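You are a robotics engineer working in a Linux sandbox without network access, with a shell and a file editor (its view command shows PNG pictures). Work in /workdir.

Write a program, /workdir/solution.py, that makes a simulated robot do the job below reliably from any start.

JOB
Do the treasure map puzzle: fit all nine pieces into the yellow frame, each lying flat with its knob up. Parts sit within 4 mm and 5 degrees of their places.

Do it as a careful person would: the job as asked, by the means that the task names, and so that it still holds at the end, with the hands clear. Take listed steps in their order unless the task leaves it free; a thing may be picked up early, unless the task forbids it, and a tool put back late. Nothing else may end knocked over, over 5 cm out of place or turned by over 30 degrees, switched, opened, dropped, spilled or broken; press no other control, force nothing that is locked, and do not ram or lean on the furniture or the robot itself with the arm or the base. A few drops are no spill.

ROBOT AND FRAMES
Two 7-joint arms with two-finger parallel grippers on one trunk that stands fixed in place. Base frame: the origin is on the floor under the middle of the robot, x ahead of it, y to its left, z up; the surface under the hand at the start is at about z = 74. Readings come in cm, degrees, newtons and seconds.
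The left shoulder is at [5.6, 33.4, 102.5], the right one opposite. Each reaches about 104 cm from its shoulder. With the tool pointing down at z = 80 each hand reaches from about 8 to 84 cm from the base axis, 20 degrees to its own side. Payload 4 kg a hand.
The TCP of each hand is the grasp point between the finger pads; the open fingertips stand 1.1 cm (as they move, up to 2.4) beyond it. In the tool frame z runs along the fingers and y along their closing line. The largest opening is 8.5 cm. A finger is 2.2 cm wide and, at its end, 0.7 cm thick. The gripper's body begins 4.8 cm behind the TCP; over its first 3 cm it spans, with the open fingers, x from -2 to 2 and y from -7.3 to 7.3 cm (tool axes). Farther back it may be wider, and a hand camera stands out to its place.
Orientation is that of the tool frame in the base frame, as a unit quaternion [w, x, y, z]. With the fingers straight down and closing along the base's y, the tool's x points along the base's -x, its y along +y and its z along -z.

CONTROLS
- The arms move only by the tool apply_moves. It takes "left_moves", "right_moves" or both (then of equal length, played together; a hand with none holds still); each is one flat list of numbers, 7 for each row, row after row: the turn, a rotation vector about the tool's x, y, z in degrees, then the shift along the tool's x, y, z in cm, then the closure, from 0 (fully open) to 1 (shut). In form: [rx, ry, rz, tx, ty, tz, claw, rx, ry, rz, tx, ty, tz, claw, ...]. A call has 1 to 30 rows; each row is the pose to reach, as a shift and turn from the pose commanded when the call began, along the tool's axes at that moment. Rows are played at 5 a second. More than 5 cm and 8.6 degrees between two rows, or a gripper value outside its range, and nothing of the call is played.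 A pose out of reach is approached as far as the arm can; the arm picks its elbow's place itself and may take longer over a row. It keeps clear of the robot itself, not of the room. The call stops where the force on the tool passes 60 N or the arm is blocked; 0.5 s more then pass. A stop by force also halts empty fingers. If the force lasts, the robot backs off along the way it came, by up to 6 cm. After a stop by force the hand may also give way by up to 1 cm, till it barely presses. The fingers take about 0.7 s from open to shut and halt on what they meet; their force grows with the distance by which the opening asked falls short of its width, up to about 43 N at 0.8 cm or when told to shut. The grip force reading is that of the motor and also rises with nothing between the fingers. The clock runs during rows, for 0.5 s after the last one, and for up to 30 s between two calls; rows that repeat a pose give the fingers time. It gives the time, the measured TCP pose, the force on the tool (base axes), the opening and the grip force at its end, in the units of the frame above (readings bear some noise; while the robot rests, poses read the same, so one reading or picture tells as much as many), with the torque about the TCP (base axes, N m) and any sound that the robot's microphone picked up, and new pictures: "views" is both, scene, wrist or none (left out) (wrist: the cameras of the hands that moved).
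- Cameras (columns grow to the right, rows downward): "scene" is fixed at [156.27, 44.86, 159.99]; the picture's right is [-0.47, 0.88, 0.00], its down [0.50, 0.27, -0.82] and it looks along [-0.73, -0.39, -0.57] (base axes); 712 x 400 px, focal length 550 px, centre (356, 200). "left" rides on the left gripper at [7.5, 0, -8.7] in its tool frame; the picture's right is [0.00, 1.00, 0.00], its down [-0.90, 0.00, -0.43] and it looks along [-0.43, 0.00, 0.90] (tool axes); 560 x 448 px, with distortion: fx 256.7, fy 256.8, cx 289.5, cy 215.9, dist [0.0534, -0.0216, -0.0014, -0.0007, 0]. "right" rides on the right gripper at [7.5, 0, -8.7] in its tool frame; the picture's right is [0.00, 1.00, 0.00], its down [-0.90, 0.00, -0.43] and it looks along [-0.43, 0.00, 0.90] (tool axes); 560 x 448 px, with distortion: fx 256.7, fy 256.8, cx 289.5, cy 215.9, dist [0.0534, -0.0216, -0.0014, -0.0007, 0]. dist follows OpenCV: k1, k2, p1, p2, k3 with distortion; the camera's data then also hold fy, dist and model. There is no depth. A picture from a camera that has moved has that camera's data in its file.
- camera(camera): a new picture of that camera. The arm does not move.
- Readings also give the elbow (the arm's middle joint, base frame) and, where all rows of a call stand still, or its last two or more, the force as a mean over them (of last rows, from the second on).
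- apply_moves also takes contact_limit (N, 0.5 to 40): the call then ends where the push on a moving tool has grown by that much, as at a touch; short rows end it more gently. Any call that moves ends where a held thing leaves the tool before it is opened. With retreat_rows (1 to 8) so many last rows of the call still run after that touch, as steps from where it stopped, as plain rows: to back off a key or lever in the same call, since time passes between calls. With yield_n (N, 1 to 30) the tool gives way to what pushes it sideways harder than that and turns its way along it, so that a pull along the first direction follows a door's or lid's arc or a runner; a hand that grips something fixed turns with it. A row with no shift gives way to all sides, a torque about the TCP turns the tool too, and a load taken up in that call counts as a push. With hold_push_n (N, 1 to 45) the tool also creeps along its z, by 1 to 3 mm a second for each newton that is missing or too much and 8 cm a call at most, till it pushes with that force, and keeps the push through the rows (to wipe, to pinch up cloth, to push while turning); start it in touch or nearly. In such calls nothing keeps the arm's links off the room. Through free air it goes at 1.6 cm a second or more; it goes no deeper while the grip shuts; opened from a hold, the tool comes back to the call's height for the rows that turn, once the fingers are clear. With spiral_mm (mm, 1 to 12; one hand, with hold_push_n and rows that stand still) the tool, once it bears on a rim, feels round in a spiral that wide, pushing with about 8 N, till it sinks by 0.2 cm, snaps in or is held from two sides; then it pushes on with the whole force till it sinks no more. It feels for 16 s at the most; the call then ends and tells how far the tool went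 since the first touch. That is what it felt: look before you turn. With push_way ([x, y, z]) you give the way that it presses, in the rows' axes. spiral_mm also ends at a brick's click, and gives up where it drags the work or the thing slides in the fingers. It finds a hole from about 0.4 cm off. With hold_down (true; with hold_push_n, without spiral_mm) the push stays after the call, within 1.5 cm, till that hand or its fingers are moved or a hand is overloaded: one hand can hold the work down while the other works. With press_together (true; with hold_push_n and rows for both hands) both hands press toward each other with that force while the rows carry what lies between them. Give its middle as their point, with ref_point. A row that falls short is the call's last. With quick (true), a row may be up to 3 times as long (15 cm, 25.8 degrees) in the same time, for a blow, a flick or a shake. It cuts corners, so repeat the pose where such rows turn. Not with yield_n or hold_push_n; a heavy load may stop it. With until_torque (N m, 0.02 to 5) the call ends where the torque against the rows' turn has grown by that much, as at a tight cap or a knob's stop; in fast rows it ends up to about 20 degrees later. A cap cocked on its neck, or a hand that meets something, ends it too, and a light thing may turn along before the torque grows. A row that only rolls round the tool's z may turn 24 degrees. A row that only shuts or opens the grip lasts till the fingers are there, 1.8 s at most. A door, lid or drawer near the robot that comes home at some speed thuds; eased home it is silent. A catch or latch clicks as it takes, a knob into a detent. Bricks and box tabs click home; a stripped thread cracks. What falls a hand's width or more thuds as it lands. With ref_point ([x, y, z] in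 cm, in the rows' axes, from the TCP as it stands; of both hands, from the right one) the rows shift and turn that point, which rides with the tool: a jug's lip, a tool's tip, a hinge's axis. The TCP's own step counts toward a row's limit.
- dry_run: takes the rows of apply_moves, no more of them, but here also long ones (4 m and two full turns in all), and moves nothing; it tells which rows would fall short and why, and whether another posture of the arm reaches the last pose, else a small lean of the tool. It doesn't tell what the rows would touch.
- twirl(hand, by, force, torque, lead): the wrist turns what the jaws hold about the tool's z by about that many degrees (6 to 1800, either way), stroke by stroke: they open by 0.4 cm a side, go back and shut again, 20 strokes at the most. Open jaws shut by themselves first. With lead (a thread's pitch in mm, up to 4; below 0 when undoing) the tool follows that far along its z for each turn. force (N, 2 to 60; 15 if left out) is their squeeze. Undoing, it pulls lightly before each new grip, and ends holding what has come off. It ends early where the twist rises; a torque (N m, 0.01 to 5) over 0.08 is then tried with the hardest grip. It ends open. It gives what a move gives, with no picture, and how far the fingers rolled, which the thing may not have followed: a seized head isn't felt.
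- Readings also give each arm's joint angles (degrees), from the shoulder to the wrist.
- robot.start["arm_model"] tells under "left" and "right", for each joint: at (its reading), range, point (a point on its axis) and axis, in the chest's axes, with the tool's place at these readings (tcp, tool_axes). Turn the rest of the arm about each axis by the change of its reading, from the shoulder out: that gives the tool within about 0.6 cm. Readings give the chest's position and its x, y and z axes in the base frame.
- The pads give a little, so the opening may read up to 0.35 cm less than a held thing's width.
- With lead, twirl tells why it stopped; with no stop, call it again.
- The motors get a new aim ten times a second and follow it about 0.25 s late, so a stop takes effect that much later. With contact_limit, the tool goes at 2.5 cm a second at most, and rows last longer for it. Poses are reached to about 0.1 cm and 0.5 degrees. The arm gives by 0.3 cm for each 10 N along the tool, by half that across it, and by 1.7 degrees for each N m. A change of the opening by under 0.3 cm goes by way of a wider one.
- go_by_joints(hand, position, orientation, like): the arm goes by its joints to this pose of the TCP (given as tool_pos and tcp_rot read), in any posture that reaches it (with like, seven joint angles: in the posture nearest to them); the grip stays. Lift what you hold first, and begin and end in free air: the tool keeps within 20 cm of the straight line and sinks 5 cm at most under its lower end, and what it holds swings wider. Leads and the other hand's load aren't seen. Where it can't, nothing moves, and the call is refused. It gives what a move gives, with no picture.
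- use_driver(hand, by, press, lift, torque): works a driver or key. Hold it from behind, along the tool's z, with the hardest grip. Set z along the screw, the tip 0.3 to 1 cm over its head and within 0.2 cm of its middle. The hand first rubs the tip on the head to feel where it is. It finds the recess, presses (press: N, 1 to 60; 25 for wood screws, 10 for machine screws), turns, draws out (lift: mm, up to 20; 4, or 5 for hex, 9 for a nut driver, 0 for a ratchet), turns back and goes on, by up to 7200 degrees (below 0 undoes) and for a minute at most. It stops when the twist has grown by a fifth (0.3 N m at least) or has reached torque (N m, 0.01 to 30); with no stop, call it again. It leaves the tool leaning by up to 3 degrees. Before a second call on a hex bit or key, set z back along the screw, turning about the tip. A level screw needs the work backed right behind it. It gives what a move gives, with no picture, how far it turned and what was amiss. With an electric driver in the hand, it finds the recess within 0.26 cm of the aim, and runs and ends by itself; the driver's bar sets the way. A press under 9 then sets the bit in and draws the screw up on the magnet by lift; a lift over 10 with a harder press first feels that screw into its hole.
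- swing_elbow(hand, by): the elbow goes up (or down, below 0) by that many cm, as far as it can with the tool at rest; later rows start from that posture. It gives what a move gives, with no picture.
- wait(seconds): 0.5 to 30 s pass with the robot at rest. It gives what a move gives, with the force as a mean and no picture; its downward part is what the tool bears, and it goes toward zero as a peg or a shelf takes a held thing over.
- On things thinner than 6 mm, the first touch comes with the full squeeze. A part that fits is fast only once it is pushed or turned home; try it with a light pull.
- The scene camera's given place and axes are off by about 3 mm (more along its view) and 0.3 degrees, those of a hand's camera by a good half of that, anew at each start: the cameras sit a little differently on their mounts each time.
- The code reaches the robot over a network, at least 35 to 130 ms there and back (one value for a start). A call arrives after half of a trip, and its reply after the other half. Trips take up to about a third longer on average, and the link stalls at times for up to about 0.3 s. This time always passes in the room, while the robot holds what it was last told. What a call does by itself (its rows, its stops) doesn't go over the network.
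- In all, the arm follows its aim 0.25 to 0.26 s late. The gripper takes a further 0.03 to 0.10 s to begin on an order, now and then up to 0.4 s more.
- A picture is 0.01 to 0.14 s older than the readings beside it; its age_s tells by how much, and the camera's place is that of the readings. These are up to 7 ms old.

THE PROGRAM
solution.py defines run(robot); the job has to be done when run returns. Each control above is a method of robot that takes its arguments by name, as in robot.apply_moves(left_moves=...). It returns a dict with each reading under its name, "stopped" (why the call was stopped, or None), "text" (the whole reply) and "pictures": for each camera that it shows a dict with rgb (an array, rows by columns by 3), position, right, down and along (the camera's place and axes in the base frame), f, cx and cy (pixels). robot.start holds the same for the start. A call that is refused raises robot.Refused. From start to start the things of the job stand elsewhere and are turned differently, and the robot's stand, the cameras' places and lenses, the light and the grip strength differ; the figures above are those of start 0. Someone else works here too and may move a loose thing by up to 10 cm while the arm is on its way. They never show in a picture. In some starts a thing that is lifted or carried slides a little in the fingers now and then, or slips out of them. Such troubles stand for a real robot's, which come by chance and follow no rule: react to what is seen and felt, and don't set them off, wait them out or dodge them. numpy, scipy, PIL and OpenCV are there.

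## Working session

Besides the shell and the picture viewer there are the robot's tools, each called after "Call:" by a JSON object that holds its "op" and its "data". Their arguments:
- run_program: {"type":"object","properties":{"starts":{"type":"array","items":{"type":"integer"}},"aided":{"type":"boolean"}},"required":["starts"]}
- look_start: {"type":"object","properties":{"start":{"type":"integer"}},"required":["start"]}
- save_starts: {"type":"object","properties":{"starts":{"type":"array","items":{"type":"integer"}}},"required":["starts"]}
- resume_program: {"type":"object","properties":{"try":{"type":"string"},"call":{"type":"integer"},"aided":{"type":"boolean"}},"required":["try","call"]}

Start 0 reads:
time: 0.0
left_tool_pos: [48.54, 30.8, 101.32]
left_tcp_rot: [0.001, 0.0, 1.0, 0.0]
left_contact_force: [-0.7, -0.2, 0.0]
left_ft_torque: [0.01, -0.02, 0.01]
left_grip_width: 8.52
left_grasp_force: 0.1
left_joint angles: [-40.7, 35.8, -73.9, 89.8, 34.8, 80.7, 144.0]
left_elbow: [23.72, 49.63, 137.18]
right_tool_pos: [52.77, -12.86, 101.85]
right_tcp_rot: [0.0, 0.0, 1.0, 0.001]
right_contact_force: [-0.1, -1.1, 0.3]
right_ft_torque: [0.02, -0.02, 0.02]
right_grip_width: 8.51
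right_grasp_force: 0.0
right_joint angles: [1.6, 33.9, -39.3, 72.5, 20.9, 80.6, 140.8]
right_elbow: [29.22, -33.14, 137.69]
chest position: [-0.01, -0.01, 102.49]
chest axes: [[1.0, -0.0002, 0.0], [0.0002, 1.0, 0.0], [0.0, 0.0, 1.0]]
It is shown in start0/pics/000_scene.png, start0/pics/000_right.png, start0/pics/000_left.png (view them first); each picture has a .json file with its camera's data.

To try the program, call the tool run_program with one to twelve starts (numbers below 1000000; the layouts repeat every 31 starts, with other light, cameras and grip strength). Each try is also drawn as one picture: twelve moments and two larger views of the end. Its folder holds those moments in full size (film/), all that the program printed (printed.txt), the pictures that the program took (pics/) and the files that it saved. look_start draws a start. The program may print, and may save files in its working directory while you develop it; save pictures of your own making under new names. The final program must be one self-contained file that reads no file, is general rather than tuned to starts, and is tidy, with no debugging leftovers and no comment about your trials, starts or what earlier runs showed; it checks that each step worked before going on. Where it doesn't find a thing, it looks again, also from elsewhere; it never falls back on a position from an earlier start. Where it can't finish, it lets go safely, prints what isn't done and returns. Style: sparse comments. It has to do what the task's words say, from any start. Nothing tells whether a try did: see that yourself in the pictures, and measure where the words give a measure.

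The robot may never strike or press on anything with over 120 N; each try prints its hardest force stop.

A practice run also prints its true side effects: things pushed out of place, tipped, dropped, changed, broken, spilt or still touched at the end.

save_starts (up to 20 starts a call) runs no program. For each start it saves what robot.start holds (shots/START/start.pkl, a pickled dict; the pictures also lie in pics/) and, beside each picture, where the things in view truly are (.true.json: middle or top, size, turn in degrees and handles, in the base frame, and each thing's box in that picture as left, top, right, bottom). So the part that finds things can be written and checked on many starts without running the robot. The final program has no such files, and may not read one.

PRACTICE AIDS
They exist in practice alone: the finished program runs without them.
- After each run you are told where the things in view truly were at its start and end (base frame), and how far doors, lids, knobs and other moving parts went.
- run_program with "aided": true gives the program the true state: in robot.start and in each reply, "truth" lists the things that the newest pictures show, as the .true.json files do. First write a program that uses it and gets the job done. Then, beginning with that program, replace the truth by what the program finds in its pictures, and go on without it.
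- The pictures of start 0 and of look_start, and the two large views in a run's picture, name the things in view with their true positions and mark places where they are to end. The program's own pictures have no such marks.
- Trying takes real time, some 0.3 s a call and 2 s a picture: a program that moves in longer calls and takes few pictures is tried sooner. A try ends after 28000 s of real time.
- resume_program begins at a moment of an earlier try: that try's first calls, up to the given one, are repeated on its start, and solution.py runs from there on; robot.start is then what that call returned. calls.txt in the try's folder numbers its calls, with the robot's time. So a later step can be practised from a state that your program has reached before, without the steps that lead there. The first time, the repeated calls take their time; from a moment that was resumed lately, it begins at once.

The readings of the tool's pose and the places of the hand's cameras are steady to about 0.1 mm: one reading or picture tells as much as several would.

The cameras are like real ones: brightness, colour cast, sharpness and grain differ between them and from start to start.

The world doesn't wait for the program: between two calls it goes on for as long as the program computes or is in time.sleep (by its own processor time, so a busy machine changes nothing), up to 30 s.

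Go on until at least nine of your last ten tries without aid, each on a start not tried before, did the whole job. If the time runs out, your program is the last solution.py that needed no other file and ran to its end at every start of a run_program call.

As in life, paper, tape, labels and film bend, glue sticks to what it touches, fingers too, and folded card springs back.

```bash
cd /workdir; ls -laR . | head -50; cat start0/pics/*.json; nproc; free -g
```

```text
.:
total 16
drwxr-xr-x  4 agent agent 4096 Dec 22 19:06 .
drwxr-xr-x 22 root  root  4096 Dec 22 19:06 ..
drwxr-xr-x  2 agent agent 4096 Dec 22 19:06 pics
drwxr-xr-x  3 agent agent 4096 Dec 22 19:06 start0

./pics:
total 8
drwxr-xr-x 2 agent agent 4096 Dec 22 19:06 .
drwxr-xr-x 4 agent agent 4096 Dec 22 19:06 ..

./start0:
total 12
drwxr-xr-x 3 agent agent 4096 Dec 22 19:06 .
drwxr-xr-x 4 agent agent 4096 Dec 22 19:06 ..
drwxr-xr-x 2 agent agent 4096 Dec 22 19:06 pics

./start0/pics:
total 1024
drwxr-xr-x 2 agent agent   4096 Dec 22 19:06 .
drwxr-xr-x 3 agent agent   4096 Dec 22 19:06 ..
-rw-r--r-- 1 agent agent    272 Jan  1  1970 000_left.json
-rw-r--r-- 1 agent agent 274326 Jan  1  1970 000_left.png
-rw-r--r-- 1 agent agent    275 Jan  1  1970 000_right.json
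-rw-r--r-- 1 agent agent 299419 Jan  1  1970 000_right.png
-rw-r--r-- 1 agent agent    196 Jan  1  1970 000_scene.json
-rw-r--r-- 1 agent agent 450052 Jan  1  1970 000_scene.png
{"position": [41.01, 30.95, 110.08], "right": [0.0013, 1.0, 0.0009], "down": [0.9019, -0.0015, 0.4319], "along": [0.4319, 0.0003, -0.9019], "f": 256.7, "cx": 289.5, "cy": 215.9, "fy": 256.8, "dist": [0.0534, -0.0216, -0.0014, -0.0007, 0], "model": "radial", "age_s": 0.05}{"position": [45.31, -12.95, 110.68], "right": [-0.0001, 1.0, 0.0026], "down": [0.9025, -0.0011, 0.4306], "along": [0.4306, 0.0024, -0.9025], "f": 256.7, "cx": 289.5, "cy": 215.9, "fy": 256.8, "dist": [0.0534, -0.0216, -0.0014, -0.0007, 0], "model": "radial", "age_s": 0.051}{"position": [156.27, 44.86, 159.99], "right": [-0.4697, 0.8828, 0.0], "down": [0.5027, 0.2675, -0.822], "along": [-0.7257, -0.3861, -0.5695], "f": 549.5, "cx": 356.0, "cy": 200.0, "age_s": 0.032}2
               total        used        free      shared  buff/cache   available
Mem:               3           0           3           0           0           3
Swap:              0           0           0
```

View /workdir/start0/pics/000_scene.png

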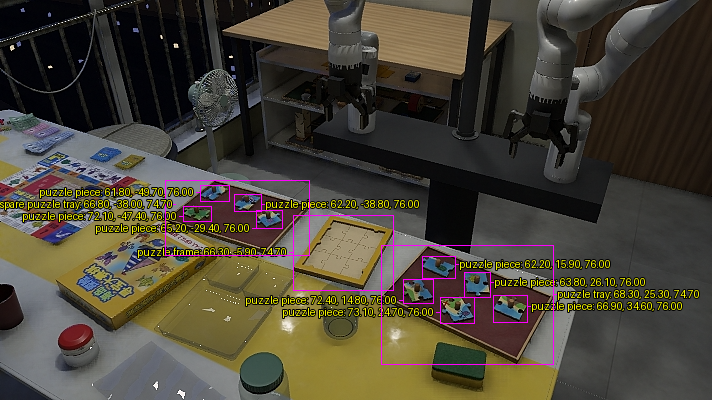

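View /workdir/start0/pics/000_right.png

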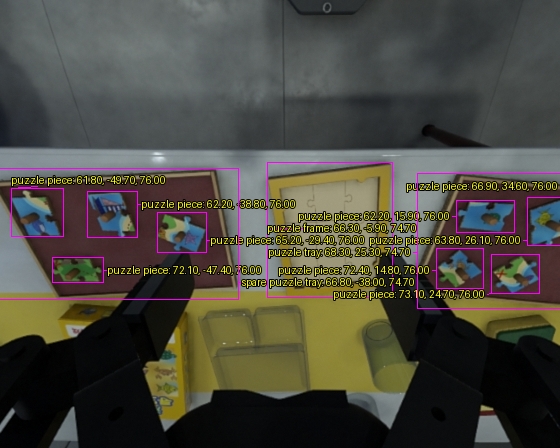

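View /workdir/start0/pics/000_left.png

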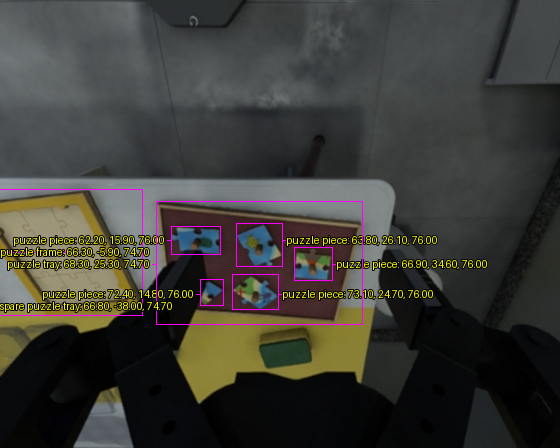

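Call:
{"op": "save_starts", "data": {"starts": [0,1,2,3,4,5,6,7,8,9,10,11,12,13,14,15]}}

```text
shots/0: start.pkl, pics/000_scene.true.json, pics/000_right.true.json, pics/000_left.true.json
shots/1: start.pkl, pics/000_scene.true.json, pics/000_right.true.json, pics/000_left.true.json
shots/2: start.pkl, pics/000_scene.true.json, pics/000_right.true.json, pics/000_left.true.json
shots/3: start.pkl, pics/000_scene.true.json, pics/000_right.true.json, pics/000_left.true.json
shots/4: start.pkl, pics/000_scene.true.json, pics/000_right.true.json, pics/000_left.true.json
shots/5: start.pkl, pics/000_scene.true.json, pics/000_right.true.json, pics/000_left.true.json
shots/6: start.pkl, pics/000_scene.true.json, pics/000_right.true.json, pics/000_left.true.json
shots/7: start.pkl, pics/000_scene.true.json, pics/000_right.true.json, pics/000_left.true.json
shots/8: start.pkl, pics/000_scene.true.json, pics/000_right.true.json, pics/000_left.true.json
shots/9: start.pkl, pics/000_scene.true.json, pics/000_right.true.json, pics/000_left.true.json
shots/10: start.pkl, pics/000_scene.true.json, pics/000_right.true.json, pics/000_left.true.json
shots/11: start.pkl, pics/000_scene.true.json, pics/000_right.true.json, pics/000_left.true.json
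shots/12: start.pkl, pics/000_scene.true.json, pics/000_right.true.json, pics/000_left.true.json
shots/13: start.pkl, pics/000_scene.true.json, pics/000_right.true.json, pics/000_left.true.json
shots/14: start.pkl, pics/000_scene.true.json, pics/000_right.true.json, pics/000_left.true.json
shots/15: start.pkl, pics/000_scene.true.json, pics/000_right.true.json, pics/000_left.true.json
```

Call:
{"op": "save_starts", "data": {"starts": [16,17,18,19,20,21,22,23,24,25,26,27,28,29,30]}}

```text
shots/16: start.pkl, pics/000_scene.true.json, pics/000_right.true.json, pics/000_left.true.json
shots/17: start.pkl, pics/000_scene.true.json, pics/000_right.true.json, pics/000_left.true.json
shots/18: start.pkl, pics/000_scene.true.json, pics/000_right.true.json, pics/000_left.true.json
shots/19: start.pkl, pics/000_scene.true.json, pics/000_right.true.json, pics/000_left.true.json
shots/20: start.pkl, pics/000_scene.true.json, pics/000_right.true.json, pics/000_left.true.json
shots/21: start.pkl, pics/000_scene.true.json, pics/000_right.true.json, pics/000_left.true.json
shots/22: start.pkl, pics/000_scene.true.json, pics/000_right.true.json, pics/000_left.true.json
shots/23: start.pkl, pics/000_scene.true.json, pics/000_right.true.json, pics/000_left.true.json
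shots/24: start.pkl, pics/000_scene.true.json, pics/000_right.true.json, pics/000_left.true.json
shots/25: start.pkl, pics/000_scene.true.json, pics/000_right.true.json, pics/000_left.true.json
shots/26: start.pkl, pics/000_scene.true.json, pics/000_right.true.json, pics/000_left.true.json
shots/27: start.pkl, pics/000_scene.true.json, pics/000_right.true.json, pics/000_left.true.json
shots/28: start.pkl, pics/000_scene.true.json, pics/000_right.true.json, pics/000_left.true.json
shots/29: start.pkl, pics/000_scene.true.json, pics/000_right.true.json, pics/000_left.true.json
shots/30: start.pkl, pics/000_scene.true.json, pics/000_right.true.json, pics/000_left.true.json
```

```bash
cd /workdir; ls shots/0/pics; cat shots/0/pics/000_scene.true.json; echo; python3 -c "
import pickle
s=pickle.load(open('shots/0/start.pkl','rb'))
for k,v in s.items():
    if k=='pictures':
        for c,p in v.items(): print(c,{a:(b if a!='rgb' else b.shape) for a,b in p.items()})
    else: print(k,':',v)
"; python3 -c "import cv2,scipy,numpy,sys;print(cv2.__version__,scipy.__version__,numpy.__version__,sys.version)"; pip list 2>/dev/null
```

```text
000_left.json
000_left.png
000_left.true.json
000_right.json
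000_right.png
000_right.true.json
000_scene.json
000_scene.png
000_scene.true.json
{"time_s": 0.0, "things": [{"name": "puzzle frame", "centre": [66.3, -5.9, 74.7], "size": [21.8, 17.2, 1.4], "yaw": 7.0, "tilt": 0, "foot_top_z": [74.0, 75.4], "box": [293, 215, 393, 290]}, {"name": "puzzle piece", "centre": [62.2, -38.8, 76.0], "size": [7.1, 4.8, 2.5], "yaw": 3.0, "tilt": 0, "foot_top_z": [74.8, 77.3], "box": [234, 194, 261, 211]}, {"name": "puzzle piece", "centre": [72.4, 14.8, 76.0], "size": [6.4, 5.6, 2.5], "yaw": -132.0, "tilt": 0, "foot_top_z": [74.8, 77.3], "box": [403, 279, 433, 303]}, {"name": "puzzle piece", "centre": [62.2, 15.9, 76.0], "size": [7.4, 4.5, 2.5], "yaw": 83.0, "tilt": 0, "foot_top_z": [74.8, 77.3], "box": [422, 256, 455, 278]}, {"name": "puzzle piece", "centre": [65.2, -29.4, 76.0], "size": [6.3, 6.6, 2.5], "yaw": -117.0, "tilt": 0, "foot_top_z": [74.8, 77.3], "box": [256, 210, 282, 228]}, {"name": "puzzle piece", "centre": [72.1, -47.4, 76.0], "size": [7.9, 4.7, 2.5], "yaw": 94.0, "tilt": 0, "foot_top_z": [74.8, 77.3], "box": [183, 206, 211, 221]}, {"name": "puzzle piece", "centre": [73.1, 24.7, 76.0], "size": [6.5, 6.7, 2.5], "yaw": 43.0, "tilt": 0, "foot_top_z": [74.8, 77.3], "box": [440, 297, 474, 323]}, {"name": "puzzle piece", "centre": [61.8, -49.7, 76.0], "size": [7.3, 4.9, 2.5], "yaw": 179.0, "tilt": 0, "foot_top_z": [74.8, 77.3], "box": [200, 185, 229, 201]}, {"name": "puzzle piece", "centre": [66.9, 34.6, 76.0], "size": [5.9, 6.0, 2.5], "yaw": -96.0, "tilt": 0, "foot_top_z": [74.8, 77.3], "box": [493, 295, 527, 322]}, {"name": "puzzle piece", "centre": [63.8, 26.1, 76.0], "size": [7.5, 5.0, 2.5], "yaw": -157.0, "tilt": 0, "foot_top_z": [74.8, 77.3], "box": [464, 272, 490, 297]}, {"name": "puzzle tray", "centre": [68.3, 25.3, 74.7], "size":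 [31.0, 21.0, 1.4], "yaw": -97.0, "tilt": 0, "foot_top_z": [74.0, 75.4], "box": [381, 245, 553, 364]}, {"name": "spare puzzle tray", "centre": [66.8, -38.0, 74.7], "size": [31.0, 21.0, 1.4], "yaw": -87.0, "tilt": 0, "foot_top_z": [74.0, 75.4], "box": [165, 180, 309, 255]}]}
stopped : None
text : time: 0.0
left_tool_pos: [48.54, 30.8, 101.32]
left_tcp_rot: [0.001, 0.0, 1.0, 0.0]
left_contact_force: [-0.7, -0.2, 0.0]
left_ft_torque: [0.01, -0.02, 0.01]
left_grip_width: 8.52
left_grasp_force: 0.1
left_joint angles: [-40.7, 35.8, -73.9, 89.8, 34.8, 80.7, 144.0]
left_elbow: [23.72, 49.63, 137.18]
right_tool_pos: [52.77, -12.86, 101.85]
right_tcp_rot: [0.0, 0.0, 1.0, 0.001]
right_contact_force: [-0.1, -1.1, 0.3]
right_ft_torque: [0.02, -0.02, 0.02]
right_grip_width: 8.51
right_grasp_force: 0.0
right_joint angles: [1.6, 33.9, -39.3, 72.5, 20.9, 80.6, 140.8]
right_elbow: [29.22, -33.14, 137.69]
chest position: [-0.01, -0.01, 102.49]
chest axes: [[1.0, -0.0002, 0.0], [0.0002, 1.0, 0.0], [0.0, 0.0, 1.0]]
time : 0.0
left_tool_pos : [48.54, 30.8, 101.32]
left_tcp_rot : [0.001, 0.0, 1.0, 0.0]
left_contact_force : [-0.7, -0.2, 0.0]
left_ft_torque : [0.01, -0.02, 0.01]
left_grip_width : 8.52
left_grasp_force : 0.1
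left_joint angles : [-40.7, 35.8, -73.9, 89.8, 34.8, 80.7, 144.0]
left_elbow : [23.72, 49.63, 137.18]
right_tool_pos : [52.77, -12.86, 101.85]
right_tcp_rot : [0.0, 0.0, 1.0, 0.001]
right_contact_force : [-0.1, -1.1, 0.3]
right_ft_torque : [0.02, -0.02, 0.02]
right_grip_width : 8.51
right_grasp_force : 0.0
right_joint angles : [1.6, 33.9, -39.3, 72.5, 20.9, 80.6, 140.8]
right_elbow : [29.22, -33.14, 137.69]
chest position : [-0.01, -0.01, 102.49]
chest axes : [[1.0, -0.0002, 0.0], [0.0002, 1.0, 0.0], [0.0, 0.0, 1.0]]
scene {'position': array([156.27,  44.86, 159.99]), 'right': array([-0.4697,  0.8828,  0.    ]), 'down': array([ 0.5027,  0.2675, -0.822 ]), 'along': array([-0.7257, -0.3861, -0.5695]), 'f': 549.5, 'cx': 356.0, 'cy': 200.0, 'age_s': 0.032, 'rgb': (400, 712, 3)}
right {'position': array([ 45.31, -12.95, 110.68]), 'right': array([-1.0e-04,  1.0e+00,  2.6e-03]), 'down': array([ 0.9025, -0.0011,  0.4306]), 'along': array([ 0.4306,  0.0024, -0.9025]), 'f': 256.7, 'cx': 289.5, 'cy': 215.9, 'fy': 256.8, 'dist': array([ 0.0534, -0.0216, -0.0014, -0.0007,  0.    ]), 'model': 'radial', 'age_s': 0.051, 'rgb': (448, 560, 3)}
left {'position': array([ 41.01,  30.95, 110.08]), 'right': array([1.3e-03, 1.0e+00, 9.0e-04]), 'down': array([ 0.9019, -0.0015,  0.4319]), 'along': array([ 4.319e-01,  3.000e-04, -9.019e-01]), 'f': 256.7, 'cx': 289.5, 'cy': 215.9, 'fy': 256.8, 'dist': array([ 0.0534, -0.0216, -0.0014, -0.0007,  0.    ]), 'model': 'radial', 'age_s': 0.05, 'rgb': (448, 560, 3)}
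arm_model : {'left': {'at': [-40.74, 35.85, -73.87, 89.82, 34.82, 80.72, 144.03], 'range': [[-175.0, 175.0], [-126.0, 126.0], [-175.0, 175.0], [2.0, 145.0], [-175.0, 175.0], [-117.0, 117.0], [-175.0, 175.0]], 'point': [[6.0, 33.0, -12.84], [5.65, 33.41, 0.0], [14.57, 41.93, 17.05], [23.64, 49.51, 34.47], [40.03, 36.97, 31.48], [48.49, 30.82, 29.79], [48.51, 30.81, 13.04]], 'axis': [[0.0, 0.0, -1.0], [-0.6526, 0.7577, 0.0], [0.4437, 0.3822, 0.8106], [0.4086, 0.7187, -0.5625], [0.799, -0.5796, -0.1602], [0.5874, 0.8093, 0.0013], [0.0017, 0.0004, -1.0]], 'slides': [False, False, False, False, False, False, False], 'tcp': [48.53, 30.82, -1.16], 'tool_axes': [[-1.0, 0.0, -0.0017], [0.0, 1.0, 0.0004], [0.0017, 0.0004, -1.0]]}, 'right': {'at': [1.56, 33.87, -39.27, 72.48, 20.85, 80.62, 140.81], 'range': [[-175.0, 175.0], [-126.0, 126.0], [-175.0, 175.0], [2.0, 145.0], [-175.0, 175.0], [-117.0, 117.0], [-175.0, 175.0]], 'point': [[6.0, -33.0, -12.84], [6.01, -33.54, 0.0], [17.75, -33.86, 17.47], [29.13, -33.05, 35.16], [44.7, -19.55, 32.02], [52.79, -12.92, 30.31], [52.78, -12.87, 13.56]], 'axis': [[0.0, 0.0, 1.0], [-0.0271, 0.9996, 0.0], [-0.5571, -0.0151, -0.8303], [-0.5464, 0.7596, 0.3528], [-0.7641, -0.6246, 0.1615], [-0.6327, 0.7744, 0.0016], [-0.0002, -0.0022, 1.0]], 'slides': [False, False, False, False, False, False, False], 'tcp': [52.78, -12.84, -0.64], 'tool_axes': [[-1.0, -0.001, -0.0002], [-0.001, 1.0, 0.0022], [0.0002, 0.0022, -1.0]]}}
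4.12.0 1.16.1 2.3.5 3.13.15 (main, Aug  5 2026, 12:25:43) [GCC 15.3.0]
```

```bash
cd /workdir; python3 -c "
import json
for s in range(31):
    T={}
    for c in ['scene','left','right']:
        for t in json.load(open(f'shots/{s}/pics/000_{c}.true.json'))['things']:
            T[(t['name'],tuple(t['centre']))]=t
    print('start',s, len(T))
    import pickle
    st=pickle.load(open(f'shots/{s}/start.pkl','rb'))
    print('   ',st['left_tool_pos'],st['right_tool_pos'],st['chest position'], st['left_tcp_rot'])
    print('   ',[(t['name'],t['centre'],t['size'],t['yaw']) for t in T.values() if t['name']!='puzzle piece'])
    print('   ',sorted([tuple(t['size'][:2]) for t in T.values() if t['name']=='puzzle piece']))
"
```

```text
start 0 12
    [48.54, 30.8, 101.32] [52.77, -12.86, 101.85] [-0.01, -0.01, 102.49] [0.001, 0.0, 1.0, 0.0]
    [('puzzle frame', [66.3, -5.9, 74.7], [21.8, 17.2, 1.4], 7.0), ('puzzle tray', [68.3, 25.3, 74.7], [31.0, 21.0, 1.4], -97.0), ('spare puzzle tray', [66.8, -38.0, 74.7], [31.0, 21.0, 1.4], -87.0)]
    [(5.9, 6.0), (6.3, 6.6), (6.4, 5.6), (6.5, 6.7), (7.1, 4.8), (7.3, 4.9), (7.4, 4.5), (7.5, 5.0), (7.9, 4.7)]
start 1 12
    [49.45, 22.54, 104.43] [50.7, -19.57, 101.56] [0.0, -0.0, 102.47] [0.0, 0.0, 1.0, 0.0]
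    [('puzzle frame', [65.3, 0.6, 74.7], [21.8, 17.2, 1.4], 2.0), ('spare puzzle tray', [65.6, -32.5, 74.7], [31.0, 21.0, 1.4], -88.0), ('puzzle tray', [66.8, 29.6, 74.7], [31.0, 21.0, 1.4], -91.0)]
    [(5.9, 6.0), (6.3, 6.6), (6.4, 5.6), (6.5, 6.7), (7.1, 4.8), (7.3, 4.9), (7.4, 4.5), (7.5, 5.0), (7.9, 4.7)]
start 2 12
    [49.83, 21.68, 104.56] [49.96, -28.99, 103.43] [0.0, 0.01, 102.48] [0.0, 0.0, 1.0, 0.0]
    [('puzzle frame', [65.9, -16.4, 74.7], [21.8, 17.2, 1.4], -177.0), ('puzzle tray', [65.5, 15.1, 74.7], [31.0, 21.0, 1.4], -92.0), ('spare puzzle tray', [66.3, -46.7, 74.7], [31.0, 21.0, 1.4], -90.0)]
    [(5.9, 6.0), (6.3, 6.6), (6.4, 5.6), (6.5, 6.7), (7.1, 4.8), (7.3, 4.9), (7.4, 4.5), (7.5, 5.0), (7.9, 4.7)]
start 3 10
    [38.18, 67.6, 97.92] [44.06, -13.13, 104.43] [0.01, 0.01, 102.49] [0.0, 0.0, 1.0, 0.0]
    [('puzzle frame', [71.5, -8.9, 74.7], [21.8, 17.2, 1.4], 1.0)]
    [(5.9, 6.0), (6.3, 6.6), (6.4, 5.6), (6.5, 6.7), (7.1, 4.8), (7.3, 4.9), (7.4, 4.5), (7.5, 5.0), (7.9, 4.7)]
start 4 13
    [45.47, 6.86, 106.31] [41.09, -35.61, 108.01] [-0.01, 0.0, 102.49] [0.0, 0.0, 1.0, 0.0]Traceback (most recent call last):
  File "<string>", line 12, in <module>
    print('   ',[(t['name'],t['centre'],t['size'],t['yaw']) for t in T.values() if t['name']!='puzzle piece'])
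                                        ~^^^^^^^^
KeyError: 'size'
```

```bash
cd /workdir; mkdir -p tmp; python3 -c "
import cv2,numpy as np
for k in range(2):
    ims=[cv2.imread(f'shots/{s}/pics/000_scene.png') for s in range(k*6,k*6+6)]
    cv2.imwrite(f'tmp/sc{k}.jpg',np.vstack([np.hstack(ims[i:i+2]) for i in (0,2,4)]))
"
```

```text
(no output)
```

View /workdir/tmp/sc0.jpg

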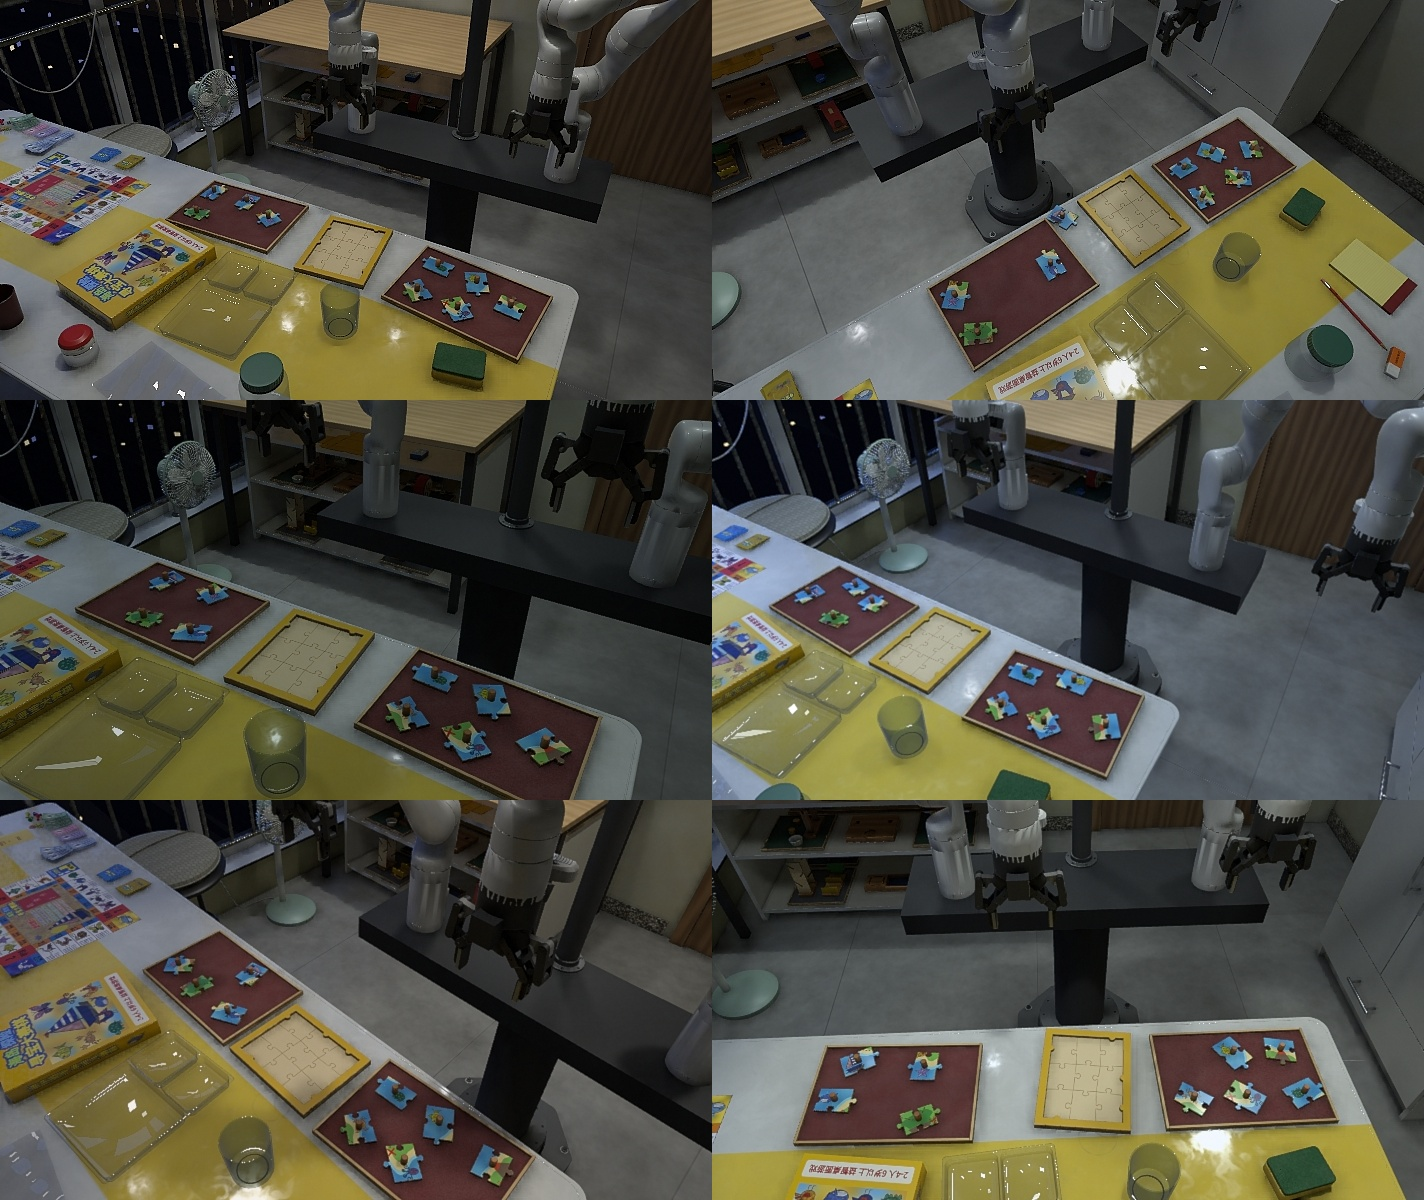

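```bash
cd /workdir; cat > tmp/ld.py <<'E'
import json,pickle
def things(s):
    T={}
    for c in ['scene','left','right']:
        for t in json.load(open(f'/workdir/shots/{s}/pics/000_{c}.true.json'))['things']:
            T[(t['name'],tuple(t.get('centre',t.get('top',()))))]=t
    return list(T.values())
def start(s): return pickle.load(open(f'/workdir/shots/{s}/start.pkl','rb'))
E
python3 -c "
import sys; sys.path.insert(0,'tmp')
from ld import *
for s in range(31):
    T=things(s); st=start(s)
    fr=[t for t in T if t['name']=='puzzle frame'][0]
    print(s,'L',st['left_tool_pos'],'R',st['right_tool_pos'],'frame',fr['centre'],fr['yaw'],[(t['centre'][:2],t['yaw']) for t in T if 'tray' in t['name']], [t for t in T if 'puzzle' not in t['name']])
    P=sorted([t for t in T if t['name']=='puzzle piece'],key=lambda t:t['size'])
    print('     ',' '.join('(%.0f,%.0f,%.1f|%d%s)'%(*t['centre'],t['yaw'],'' if t['tilt']==0 else ' T%s'%t['tilt']) for t in P), len(P))
"
```

```text
0 L [48.54, 30.8, 101.32] R [52.77, -12.86, 101.85] frame [66.3, -5.9, 74.7] 7.0 [([68.3, 25.3], -97.0), ([66.8, -38.0], -87.0)] []
      (67,35,76.0|-96) (65,-29,76.0|-117) (72,15,76.0|-132) (73,25,76.0|43) (62,-39,76.0|3) (62,-50,76.0|179) (62,16,76.0|83) (64,26,76.0|-157) (72,-47,76.0|94) 9
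1 L [49.45, 22.54, 104.43] R [50.7, -19.57, 101.56] frame [65.3, 0.6, 74.7] 2.0 [([65.6, -32.5], -88.0), ([66.8, 29.6], -91.0)] []
      (67,40,76.0|149) (60,-44,76.0|141) (71,18,76.0|-13) (72,29,76.0|49) (57,-14,75.3|24) (65,-23,76.0|177) (62,20,76.0|89) (62,30,76.0|-151) (70,-43,76.0|-115) 9
2 L [49.83, 21.68, 104.56] R [49.96, -28.99, 103.43] frame [65.9, -16.4, 74.7] -177.0 [([65.5, 15.1], -92.0), ([66.3, -46.7], -90.0)] []
      (66,25,76.0|148) (60,-43,76.0|-112) (70,5,76.0|-127) (70,15,76.0|48) (61,-54,76.0|-13) (71,-38,76.0|-65) (60,5,76.0|88) (61,16,76.0|-152) (72,-48,76.0|100) 9
3 L [38.18, 67.6, 97.92] R [44.06, -13.13, 104.43] frame [71.5, -8.9, 74.7] 1.0 [] []
      (72,35,76.0|36) (68,-32,76.0|88) (78,15,76.0|-120) (77,25,76.0|55) (74,-48,76.0|-13) (66,-40,76.0|79) (68,14,76.0|95) (65,24,76.0|93) (77,-35,76.0|-82) 9
4 L [45.47, 6.86, 106.31] R [41.09, -35.61, 108.01] frame [57.4, -22.0, 74.7] -90.0 [([55.6, 7.0], -87.0), ([55.8, -50.2], -90.0)] [{'name': 'sponge', 'centre': [77.0, 15.0, 75.6], 'corners': [[80.9, 11.2, 74.3], [79.0, 20.0, 74.3], [73.1, 18.7, 74.3], [75.0, 10.0, 76.9]], 'top_z': 77.2, 'box': [500, 296, 564, 336]}]
      (51,18,76.0|-167) (60,-61,76.0|134) (61,-3,76.0|-122) (60,7,76.0|53) (50,-47,76.0|12) (61,-41,76.0|-65) (51,-3,76.0|93) (51,7,76.0|-147) (61,-52,76.0|-180) 9
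5 L [47.41, 26.6, 104.64] R [52.47, -14.06, 102.66] frame [66.0, -3.9, 74.7] 173.0 [([67.2, 25.1], -90.0), ([67.3, -39.6], -92.0)] []
      (62,34,76.0|79) (62,-34,76.0|176) (72,15,76.0|-125) (72,25,76.0|50) (60,-47,76.0|115) (69,-50,76.0|86) (72,36,76.0|-68) (63,25,76.0|-150) (74,-34,76.0|-66) 9
6 L [47.97, 25.51, 104.55] R [44.12, -12.95, 106.4] frame [61.4, -10.2, 74.7] -84.0 [([62.8, 20.0], -88.0)] [{'name': 'sponge', 'centre': [82.0, 25.0, 75.6], 'corners': [[85.9, 21.2, 74.3], [84.0, 30.0, 74.3], [78.1, 28.7, 74.3], [80.0, 20.0, 76.9]], 'top_z': 77.2, 'box': [455, 310, 501, 339]}]
      (56,30,76.0|-166) (58,-32,76.0|-30) (68,10,76.0|-123) (68,20,76.0|52) (69,-46,76.0|114) (67,-32,76.0|-65) (58,10,76.0|92) (58,20,76.0|-148) (58,-52,76.0|10) 9
7 L [47.53, 26.35, 108.06] R [50.09, -21.02, 103.35] frame [68.1, -13.5, 74.7] -96.0 [([66.5, -43.8], -89.0), ([69.1, 19.0], -87.0)] []
      (64,30,76.0|-163) (62,-34,76.0|-29) (75,9,76.0|-122) (75,29,76.0|172) (65,-44,76.0|-49) (71,-34,76.0|-64) (65,9,76.0|93) (64,19,76.0|-147) (70,-55,76.0|-48) 9
8 L [43.62, 14.49, 106.26] R [49.72, -21.99, 106.33] frame [60.9, -18.2, 74.7] -98.0 [([62.2, 11.9], -86.0), ([61.9, -47.5], -89.0)] []
      (62,22,76.0|154) (56,-36,76.0|180) (68,2,76.0|-121) (67,12,76.0|54) (64,-58,76.0|177) (66,-42,76.0|96) (60,1,76.0|-87) (58,12,76.0|-146) (58,-50,76.0|-74) 9
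9 L [53.68, 25.83, 100.63] R [49.67, -22.09, 102.3] frame [67.4, -7.0, 74.7] -90.0 [([68.9, 22.0], -87.0), ([67.4, -37.3], -88.0)] [{'name': 'sponge', 'centre': [87.0, 30.0, 75.6], 'corners': [[90.9, 26.2, 74.3], [89.0, 35.0, 74.3], [83.1, 33.7, 74.3], [85.0, 25.0, 76.9]], 'top_z': 77.2, 'box': [528, 323, 587, 352]}]
      (64,41,75.3|-38) (62,-28,76.0|-28) (74,10,76.0|2) (73,21,76.0|91) (73,-37,76.0|-164) (63,-41,76.0|65) (63,17,76.0|-81) (63,30,76.0|165) (73,-45,76.0|-6) 9
10 L [52.5, 14.01, 98.67] R [44.08, -31.81, 105.05] frame [62.2, -18.3, 74.7] -1.0 [([61.8, 12.7], -88.0), ([61.8, -46.9], -92.0)] [{'name': 'sponge', 'centre': [82.0, 20.0, 75.6], 'corners': [[85.9, 16.2, 74.3], [84.0, 25.0, 74.3], [78.1, 23.7, 74.3], [80.0, 15.0, 76.9]], 'top_z': 77.2, 'box': [509, 313, 576, 349]}, {'name': 'tumbler', 'centre': [83.0, -5.0, 78.6], 'size': [8.0, 7.8, 9.2], 'yaw': -90.0, 'tilt': 0, 'foot_top_z': [74.0, 83.2], 'box': [408, 360, 415, 371]}]
      (62,23,76.0|152) (65,-58,76.0|40) (65,2,76.0|88) (67,13,76.0|52) (57,-49,76.0|-2) (58,-39,76.0|-156) (57,2,76.0|92) (57,13,76.0|-148) (67,-49,76.0|178) 9
11 L [47.0, 27.32, 108.19] R [51.84, -16.3, 102.5] frame [62.7, -0.8, 74.7] -80.0 [([61.9, -34.0], -90.0), ([61.6, 29.3], -93.0)] []
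      (62,39,76.0|147) (57,-25,76.0|-30) (66,19,76.0|-128) (66,29,76.0|47) (59,-45,76.0|-175) (67,-28,76.0|92) (56,21,76.0|-156) (57,30,76.0|-153) (59,-37,76.0|11) 9
12 L [50.17, 20.95, 98.11] R [50.78, -19.36, 100.04] frame [63.3, -6.3, 74.7] -87.0 [([63.9, 22.9], -92.0), ([63.0, -35.5], -90.0)] [{'name': 'sponge', 'centre': [82.0, 30.0, 75.6], 'corners': [[85.9, 26.2, 74.3], [84.0, 35.0, 74.3], [78.1, 33.8, 74.3], [80.0, 25.0, 76.9]], 'top_z': 77.2, 'box': [534, 311, 587, 353]}, {'name': 'tumbler', 'centre': [83.0, 5.0, 78.6], 'size': [8.0, 7.8, 9.2], 'yaw': -90.0, 'tilt': 0, 'foot_top_z': [74.0, 83.2], 'box': [406, 342, 431, 386]}]
      (60,34,76.0|-87) (61,-46,76.0|-178) (69,13,76.0|-127) (69,23,76.0|48) (70,-46,76.0|74) (58,-36,76.0|19) (59,13,76.0|88) (59,23,76.0|-152) (68,-38,76.0|180) 9
13 L [51.13, 18.41, 104.75] R [51.59, -35.66, 101.8] frame [69.0, -23.6, 74.7] -89.0 [([66.3, -53.4], -86.0), ([68.5, 9.4], -86.0)] []
      (67,21,76.0|2) (60,-46,76.0|-74) (76,-1,76.0|-97) (73,10,76.0|54) (62,-56,76.0|4) (70,-44,76.0|-61) (64,-1,76.0|94) (64,9,76.0|-146) (73,-64,76.0|14) 9
14 L [51.45, 17.48, 104.2] R [50.74, -19.42, 100.01] frame [54.7, -13.5, 74.7] -89.0 [([58.4, 17.2], -92.0), ([57.4, -41.6], -90.0), ([84.0, -23.5], -85.0)] [{'name': 'sponge', 'centre': [77.0, 25.0, 75.6], 'corners': [[80.9, 21.2, 74.3], [79.0, 30.0, 74.3], [73.1, 28.8, 74.3], [75.0, 20.0, 76.9]], 'top_z': 77.2, 'box': [516, 287, 587, 336]}, {'name': 'tumbler', 'centre': [78.0, 0.0, 78.6], 'size': [8.0, 7.8, 9.2], 'yaw': -90.0, 'tilt': 0, 'foot_top_z': [74.0, 83.2], 'box': [379, 300, 428, 374]}, {'name': 'clear game tray', 'centre': [84.0, -23.5, 75.3], 'size': [18.6, 26.2, 2.6], 'yaw': -85.0, 'tilt': 0, 'foot_top_z': [74.0, 76.6], 'box': [195, 276, 321, 394]}]
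      (64,28,76.0|129) (52,-36,76.0|-113) (63,7,76.0|-127) (63,17,76.0|48) (53,-44,76.0|0) (62,-33,76.0|-11) (53,7,76.0|88) (54,18,76.0|-152) (51,-52,76.0|-88) 9
15 L [50.74, 19.42, 103.96] R [52.05, -30.7, 99.4] frame [61.8, -15.5, 74.7] -85.0 [([61.1, -47.0], -87.0), ([63.8, 14.2], -93.0), ([89.0, -28.5], -85.0)] [{'name': 'sponge', 'centre': [82.0, 20.0, 75.6], 'corners': [[85.9, 16.2, 74.3], [84.0, 25.0, 74.3], [78.1, 23.8, 74.3], [80.0, 15.0, 76.9]], 'top_z': 77.2, 'box': [545, 308, 587, 353]}, {'name': 'clear game tray', 'centre': [89.0, -28.5, 75.3], 'size': [18.6, 26.2, 2.6], 'yaw': -85.0, 'tilt': 0, 'foot_top_z': [74.0, 76.6], 'box': [238, 296, 355, 394]}]
      (65,24,76.0|147) (56,-48,76.0|-85) (68,4,76.0|-128) (69,14,76.0|47) (56,-59,76.0|-16) (66,-38,76.0|-62) (58,4,76.0|87) (59,15,76.0|-153) (57,-39,76.0|-86) 9
16 L [50.38, 20.37, 98.36] R [41.22, -20.44, 108.14] frame [60.0, -16.9, 74.7] -95.0 [([64.2, 12.7], -88.0)] [{'name': 'sponge', 'centre': [82.0, 20.0, 75.6], 'corners': [[85.9, 16.2, 74.3], [84.0, 25.0, 74.3], [78.1, 23.8, 74.3], [80.0, 15.0, 76.9]], 'top_z': 77.2, 'box': [452, 315, 501, 346]}]
      (63,24,76.0|-49) (67,-36,76.0|-93) (67,2,76.0|-10) (69,13,76.0|52) (58,-45,76.0|-97) (57,-58,76.0|-163) (60,2,76.0|92) (60,13,76.0|-148) (68,-56,76.0|-98) 9
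17 L [49.46, 22.52, 104.0] R [51.39, -17.72, 97.95] frame [56.1, -9.0, 74.7] -99.0 [([57.2, 20.4], -91.0), ([55.5, -40.2], -90.0), ([84.0, -23.5], -85.0)] [{'name': 'tumbler', 'centre': [78.0, 0.0, 78.6], 'size': [8.0, 7.8, 9.2], 'yaw': -90.0, 'tilt': 0, 'foot_top_z': [74.0, 83.2], 'box': [372, 302, 421, 385]}, {'name': 'sponge', 'centre': [77.0, 25.0, 75.6], 'corners': [[80.9, 21.2, 74.3], [79.0, 30.0, 74.3], [73.1, 28.7, 74.3], [75.0, 20.0, 76.9]], 'top_z': 77.2, 'box': [514, 292, 587, 341]}, {'name': 'clear game tray', 'centre': [84.0, -23.5, 75.3], 'size': [18.6, 26.2, 2.6], 'yaw': -85.0, 'tilt': 0, 'foot_top_z': [74.0, 76.6], 'box': [189, 281, 314, 399]}]
      (58,30,76.0|149) (51,-31,76.0|-30) (62,10,76.0|-126) (62,20,76.0|49) (49,-45,76.0|85) (60,-31,76.0|-65) (52,10,76.0|89) (53,21,76.0|-151) (59,-51,76.0|134) 9
18 L [50.95, 18.89, 99.87] R [48.7, -24.16, 99.91] frame [62.0, -22.2, 74.7] -89.0 [([63.6, 6.6], -92.0), ([61.6, -51.6], -91.0)] [{'name': 'sponge', 'centre': [82.0, 15.0, 75.6], 'corners': [[85.9, 11.2, 74.3], [84.0, 20.0, 74.3], [78.1, 18.7, 74.3], [80.0, 10.0, 76.9]], 'top_z': 77.2, 'box': [474, 317, 544, 337]}, {'name': 'tumbler', 'centre': [83.0, -10.0, 78.6], 'size': [8.0, 7.8, 9.2], 'yaw': -90.0, 'tilt': 0, 'foot_top_z': [74.0, 83.2], 'box': [345, 323, 404, 401]}]
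      (58,16,76.0|97) (57,-42,76.0|-31) (63,27,75.3|-75) (67,16,76.0|176) (57,-54,76.0|-1) (68,-49,76.0|23) (58,-3,76.0|88) (59,7,76.0|-152) (66,-62,76.0|115) 9
19 L [50.56, 19.87, 105.26] R [50.62, -19.74, 100.04] frame [64.6, -15.4, 74.7] -95.0 [([68.4, 14.1], -92.0), ([66.2, -45.3], -90.0)] []
      (73,25,76.0|-176) (62,-39,76.0|-174) (73,4,76.0|-127) (73,14,76.0|48) (62,-54,76.0|-123) (72,-39,76.0|-94) (63,10,76.0|-114) (64,24,76.0|111) (71,-47,76.0|-180) 9
20 L [49.86, 21.6, 106.15] R [44.4, -11.92, 107.95] frame [68.8, -5.9, 74.7] -94.0 [([65.6, 25.4], -93.0)] []
      (63,36,76.0|-124) (63,-27,76.0|-30) (70,15,76.0|-128) (70,25,76.0|47) (68,-39,76.0|39) (72,-28,76.0|-65) (55,2,75.2|89) (60,21,76.0|-128) (67,-48,76.0|44) 9
21 L [50.12, 21.03, 102.9] R [47.88, -25.76, 100.75] frame [57.4, -16.3, 74.7] -99.0 [([58.8, 14.4], -91.0), ([57.4, -46.6], -90.0), ([84.0, -28.5], -85.0)] [{'name': 'sponge', 'centre': [77.0, 20.0, 75.6], 'corners': [[80.9, 16.2, 74.3], [79.0, 25.0, 74.3], [73.1, 23.8, 74.3], [75.0, 15.0, 76.9]], 'top_z': 77.2, 'box': [513, 297, 587, 339]}, {'name': 'tumbler', 'centre': [78.0, -5.0, 78.6], 'size': [8.0, 7.8, 9.2], 'yaw': -90.0, 'tilt': 0, 'foot_top_z': [74.0, 83.2], 'box': [382, 306, 427, 380]}, {'name': 'clear game tray', 'centre': [84.0, -28.5, 75.3], 'size': [18.6, 26.2, 2.6], 'yaw': -85.0, 'tilt': 0, 'foot_top_z': [74.0, 76.6], 'box': [211, 286, 328, 393]}]
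      (57,26,76.0|-175) (53,-37,76.0|-30) (62,3,76.0|154) (64,14,76.0|49) (54,-47,76.0|95) (63,-41,76.0|120) (54,4,76.0|89) (54,15,76.0|-151) (56,-57,76.0|15) 9
22 L [48.76, 39.42, 102.88] R [45.01, -9.47, 107.6] frame [59.8, -0.5, 74.7] -95.0 [([63.0, 30.1], -89.0), ([60.2, -30.2], -90.0)] [{'name': 'sponge', 'centre': [82.0, 35.0, 75.6], 'corners': [[85.9, 31.2, 74.3], [84.0, 40.0, 74.3], [78.1, 38.7, 74.3], [80.0, 30.0, 76.9]], 'top_z': 77.2, 'box': [471, 304, 532, 342]}]
      (63,40,76.0|151) (56,-21,76.0|-30) (68,20,76.0|-124) (68,30,76.0|51) (60,-41,76.0|-63) (66,-22,76.0|19) (58,20,76.0|91) (58,30,76.0|-149) (56,-31,76.0|0) 9
23 L [49.55, 22.24, 101.29] R [50.48, -20.11, 103.5] frame [66.9, -15.2, 74.7] -81.0 [([69.8, 15.1], -89.0), ([66.6, -45.6], -92.0)] []
      (67,25,76.0|56) (66,-38,76.0|168) (77,5,76.0|0) (75,15,76.0|51) (62,-47,76.0|-2) (73,-48,76.0|64) (65,4,76.0|76) (64,13,76.0|-6) (62,-54,76.0|1) 9
24 L [51.88, 16.13, 101.96] R [48.08, -25.37, 101.41] frame [67.5, -18.9, 74.7] -89.0 [([67.5, 14.9], -82.0), ([66.5, -47.8], -96.0)] [{'name': 'sponge', 'centre': [87.0, 20.0, 75.6], 'corners': [[90.9, 16.2, 74.3], [89.0, 25.0, 74.3], [83.1, 23.7, 74.3], [85.0, 15.0, 76.9]], 'top_z': 77.2, 'box': [496, 335, 562, 357]}]
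      (72,27,76.0|-100) (63,-38,76.0|-36) (72,4,76.0|-179) (73,18,76.0|-90) (72,-48,76.0|45) (68,-58,76.0|-104) (64,4,76.0|98) (60,22,76.0|80) (58,-58,76.0|-84) 9
25 L [47.33, 26.7, 108.36] R [52.46, -14.08, 101.78] frame [69.0, -9.4, 74.7] -96.0 [([65.6, -38.5], -93.0), ([67.4, 23.0], -88.0)] []
      (65,42,75.3|-19) (61,-29,76.0|-33) (60,33,76.0|111) (72,23,76.0|52) (64,-49,76.0|48) (71,-30,76.0|-68) (63,13,76.0|92) (63,23,76.0|-148) (62,-39,76.0|4) 9
26 L [50.69, 19.55, 99.76] R [50.2, -20.86, 105.85] frame [71.2, -11.5, 74.7] -95.0 [([71.6, 18.4], -85.0), ([71.5, -41.8], -92.0)] []
      (73,30,76.0|-3) (66,-30,76.0|-10) (78,9,76.0|-120) (76,19,76.0|55) (74,-52,76.0|-86) (64,-40,76.0|-90) (68,8,76.0|95) (67,18,76.0|-145) (76,-44,76.0|178) 9
27 L [50.87, 19.08, 101.73] R [43.57, -14.67, 105.46] frame [60.5, -13.4, 74.7] -90.0 [([64.0, 20.2], -84.0)] [{'name': 'sponge', 'centre': [82.0, 25.0, 75.6], 'corners': [[85.9, 21.2, 74.3], [84.0, 30.0, 74.3], [78.1, 28.8, 74.3], [80.0, 20.0, 76.9]], 'top_z': 77.2, 'box': [466, 318, 515, 352]}, {'name': 'tumbler', 'centre': [83.0, 0.0, 78.6], 'size': [8.0, 7.8, 9.2], 'yaw': -90.0, 'tilt': 0, 'foot_top_z': [74.0, 83.2], 'box': [342, 322, 393, 391]}]
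      (58,31,76.0|95) (58,-34,76.0|-106) (70,11,76.0|21) (69,21,76.0|56) (60,-43,76.0|-134) (68,-30,76.0|24) (60,10,76.0|96) (59,20,76.0|-144) (58,-51,76.0|179) 9
28 L [47.02, 27.28, 105.71] R [51.15, -18.43, 99.87] frame [61.7, -3.0, 74.7] -81.0 [([60.9, -33.2], -94.0), ([64.2, 27.7], -94.0)] []
      (63,39,76.0|18) (56,-22,76.0|-169) (70,16,76.0|83) (69,27,76.0|46) (61,-43,76.0|86) (66,-27,76.0|116) (60,16,76.0|174) (57,29,76.0|77) (66,-35,76.0|176) 9
29 L [42.89, 16.66, 106.09] R [46.57, -28.07, 107.61] frame [58.9, -16.2, 74.7] -91.0 [([57.6, 15.0], -83.0), ([56.6, -46.4], -88.0)] []
      (56,26,76.0|-1) (52,-37,76.0|-28) (64,6,76.0|-118) (62,16,76.0|57) (51,-56,76.0|85) (62,-45,76.0|-107) (54,4,76.0|97) (53,15,76.0|-143) (62,-57,76.0|-19) 9
30 L [41.29, 20.28, 107.77] R [51.97, -15.89, 99.24] frame [60.2, -6.5, 74.7] -100.0 [([61.3, -37.1], -86.0), ([60.9, 23.3], -90.0), ([89.0, -18.5], -85.0)] [{'name': 'tumbler', 'centre': [83.0, 5.0, 78.6], 'size': [8.0, 7.8, 9.2], 'yaw': -90.0, 'tilt': 0, 'foot_top_z': [74.0, 83.2], 'box': [385, 323, 422, 394]}, {'name': 'clear game tray', 'centre': [89.0, -18.5, 75.3], 'size': [18.6, 26.2, 2.6], 'yaw': -85.0, 'tilt': 0, 'foot_top_z': [74.0, 76.6], 'box': [207, 298, 328, 406]}]
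      (56,34,76.0|46) (55,-30,76.0|-43) (67,15,76.0|-22) (66,27,76.0|156) (57,-39,76.0|4) (67,-28,76.0|21) (56,13,76.0|90) (56,24,76.0|-150) (64,-48,76.0|153) 9
```

Call:
{"op": "look_start", "data": {"start": 5}}

```text
time: 0.0
left_tool_pos: [47.41, 26.6, 104.64]
left_tcp_rot: [0.0, 0.0, 1.0, 0.0]
left_contact_force: [-0.2, 0.3, 0.1]
left_ft_torque: [0.0, -0.01, 0.01]
left_grip_width: 8.55
left_grasp_force: 0.1
left_joint angles: [-31.8, 26.8, -62.2, 86.6, 23.8, 80.9, 148.3]
left_elbow: [21.52, 44.04, 140.28]
right_tool_pos: [52.47, -14.06, 102.66]
right_tcp_rot: [0.0, 0.0, 1.0, 0.001]
right_contact_force: [-0.3, 0.6, -0.3]
right_ft_torque: [-0.01, 0.0, -0.01]
right_grip_width: 8.53
right_grasp_force: 0.1
right_joint angles: [-0.3, 32.6, -39.8, 73.1, 20.3, 81.2, 142.0]
right_elbow: [28.03, -33.84, 138.19]
chest position: [0.01, 0.0, 102.5]
chest axes: [[1.0, -0.0002, 0.0], [0.0002, 1.0, 0.0], [0.0, 0.0, 1.0]]
pictures: runs/003_start5/pics/000_scene.png, runs/003_start5/pics/000_right.png, runs/003_start5/pics/000_left.png
```

View /workdir/runs/003_start5/pics/000_scene.png

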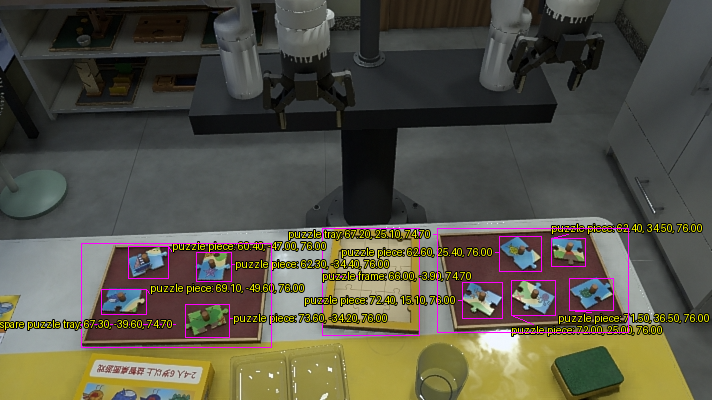

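```bash
cd /workdir; python3 -c "
import cv2,numpy as np
ims=[cv2.imread(f'shots/{s}/pics/000_right.png') for s in (0,1,4,5,14,20)]
cv2.imwrite(f'tmp/a.jpg',np.vstack([np.hstack(ims[i:i+3]) for i in (0,3)]))
"
```

```text
(no output)
```

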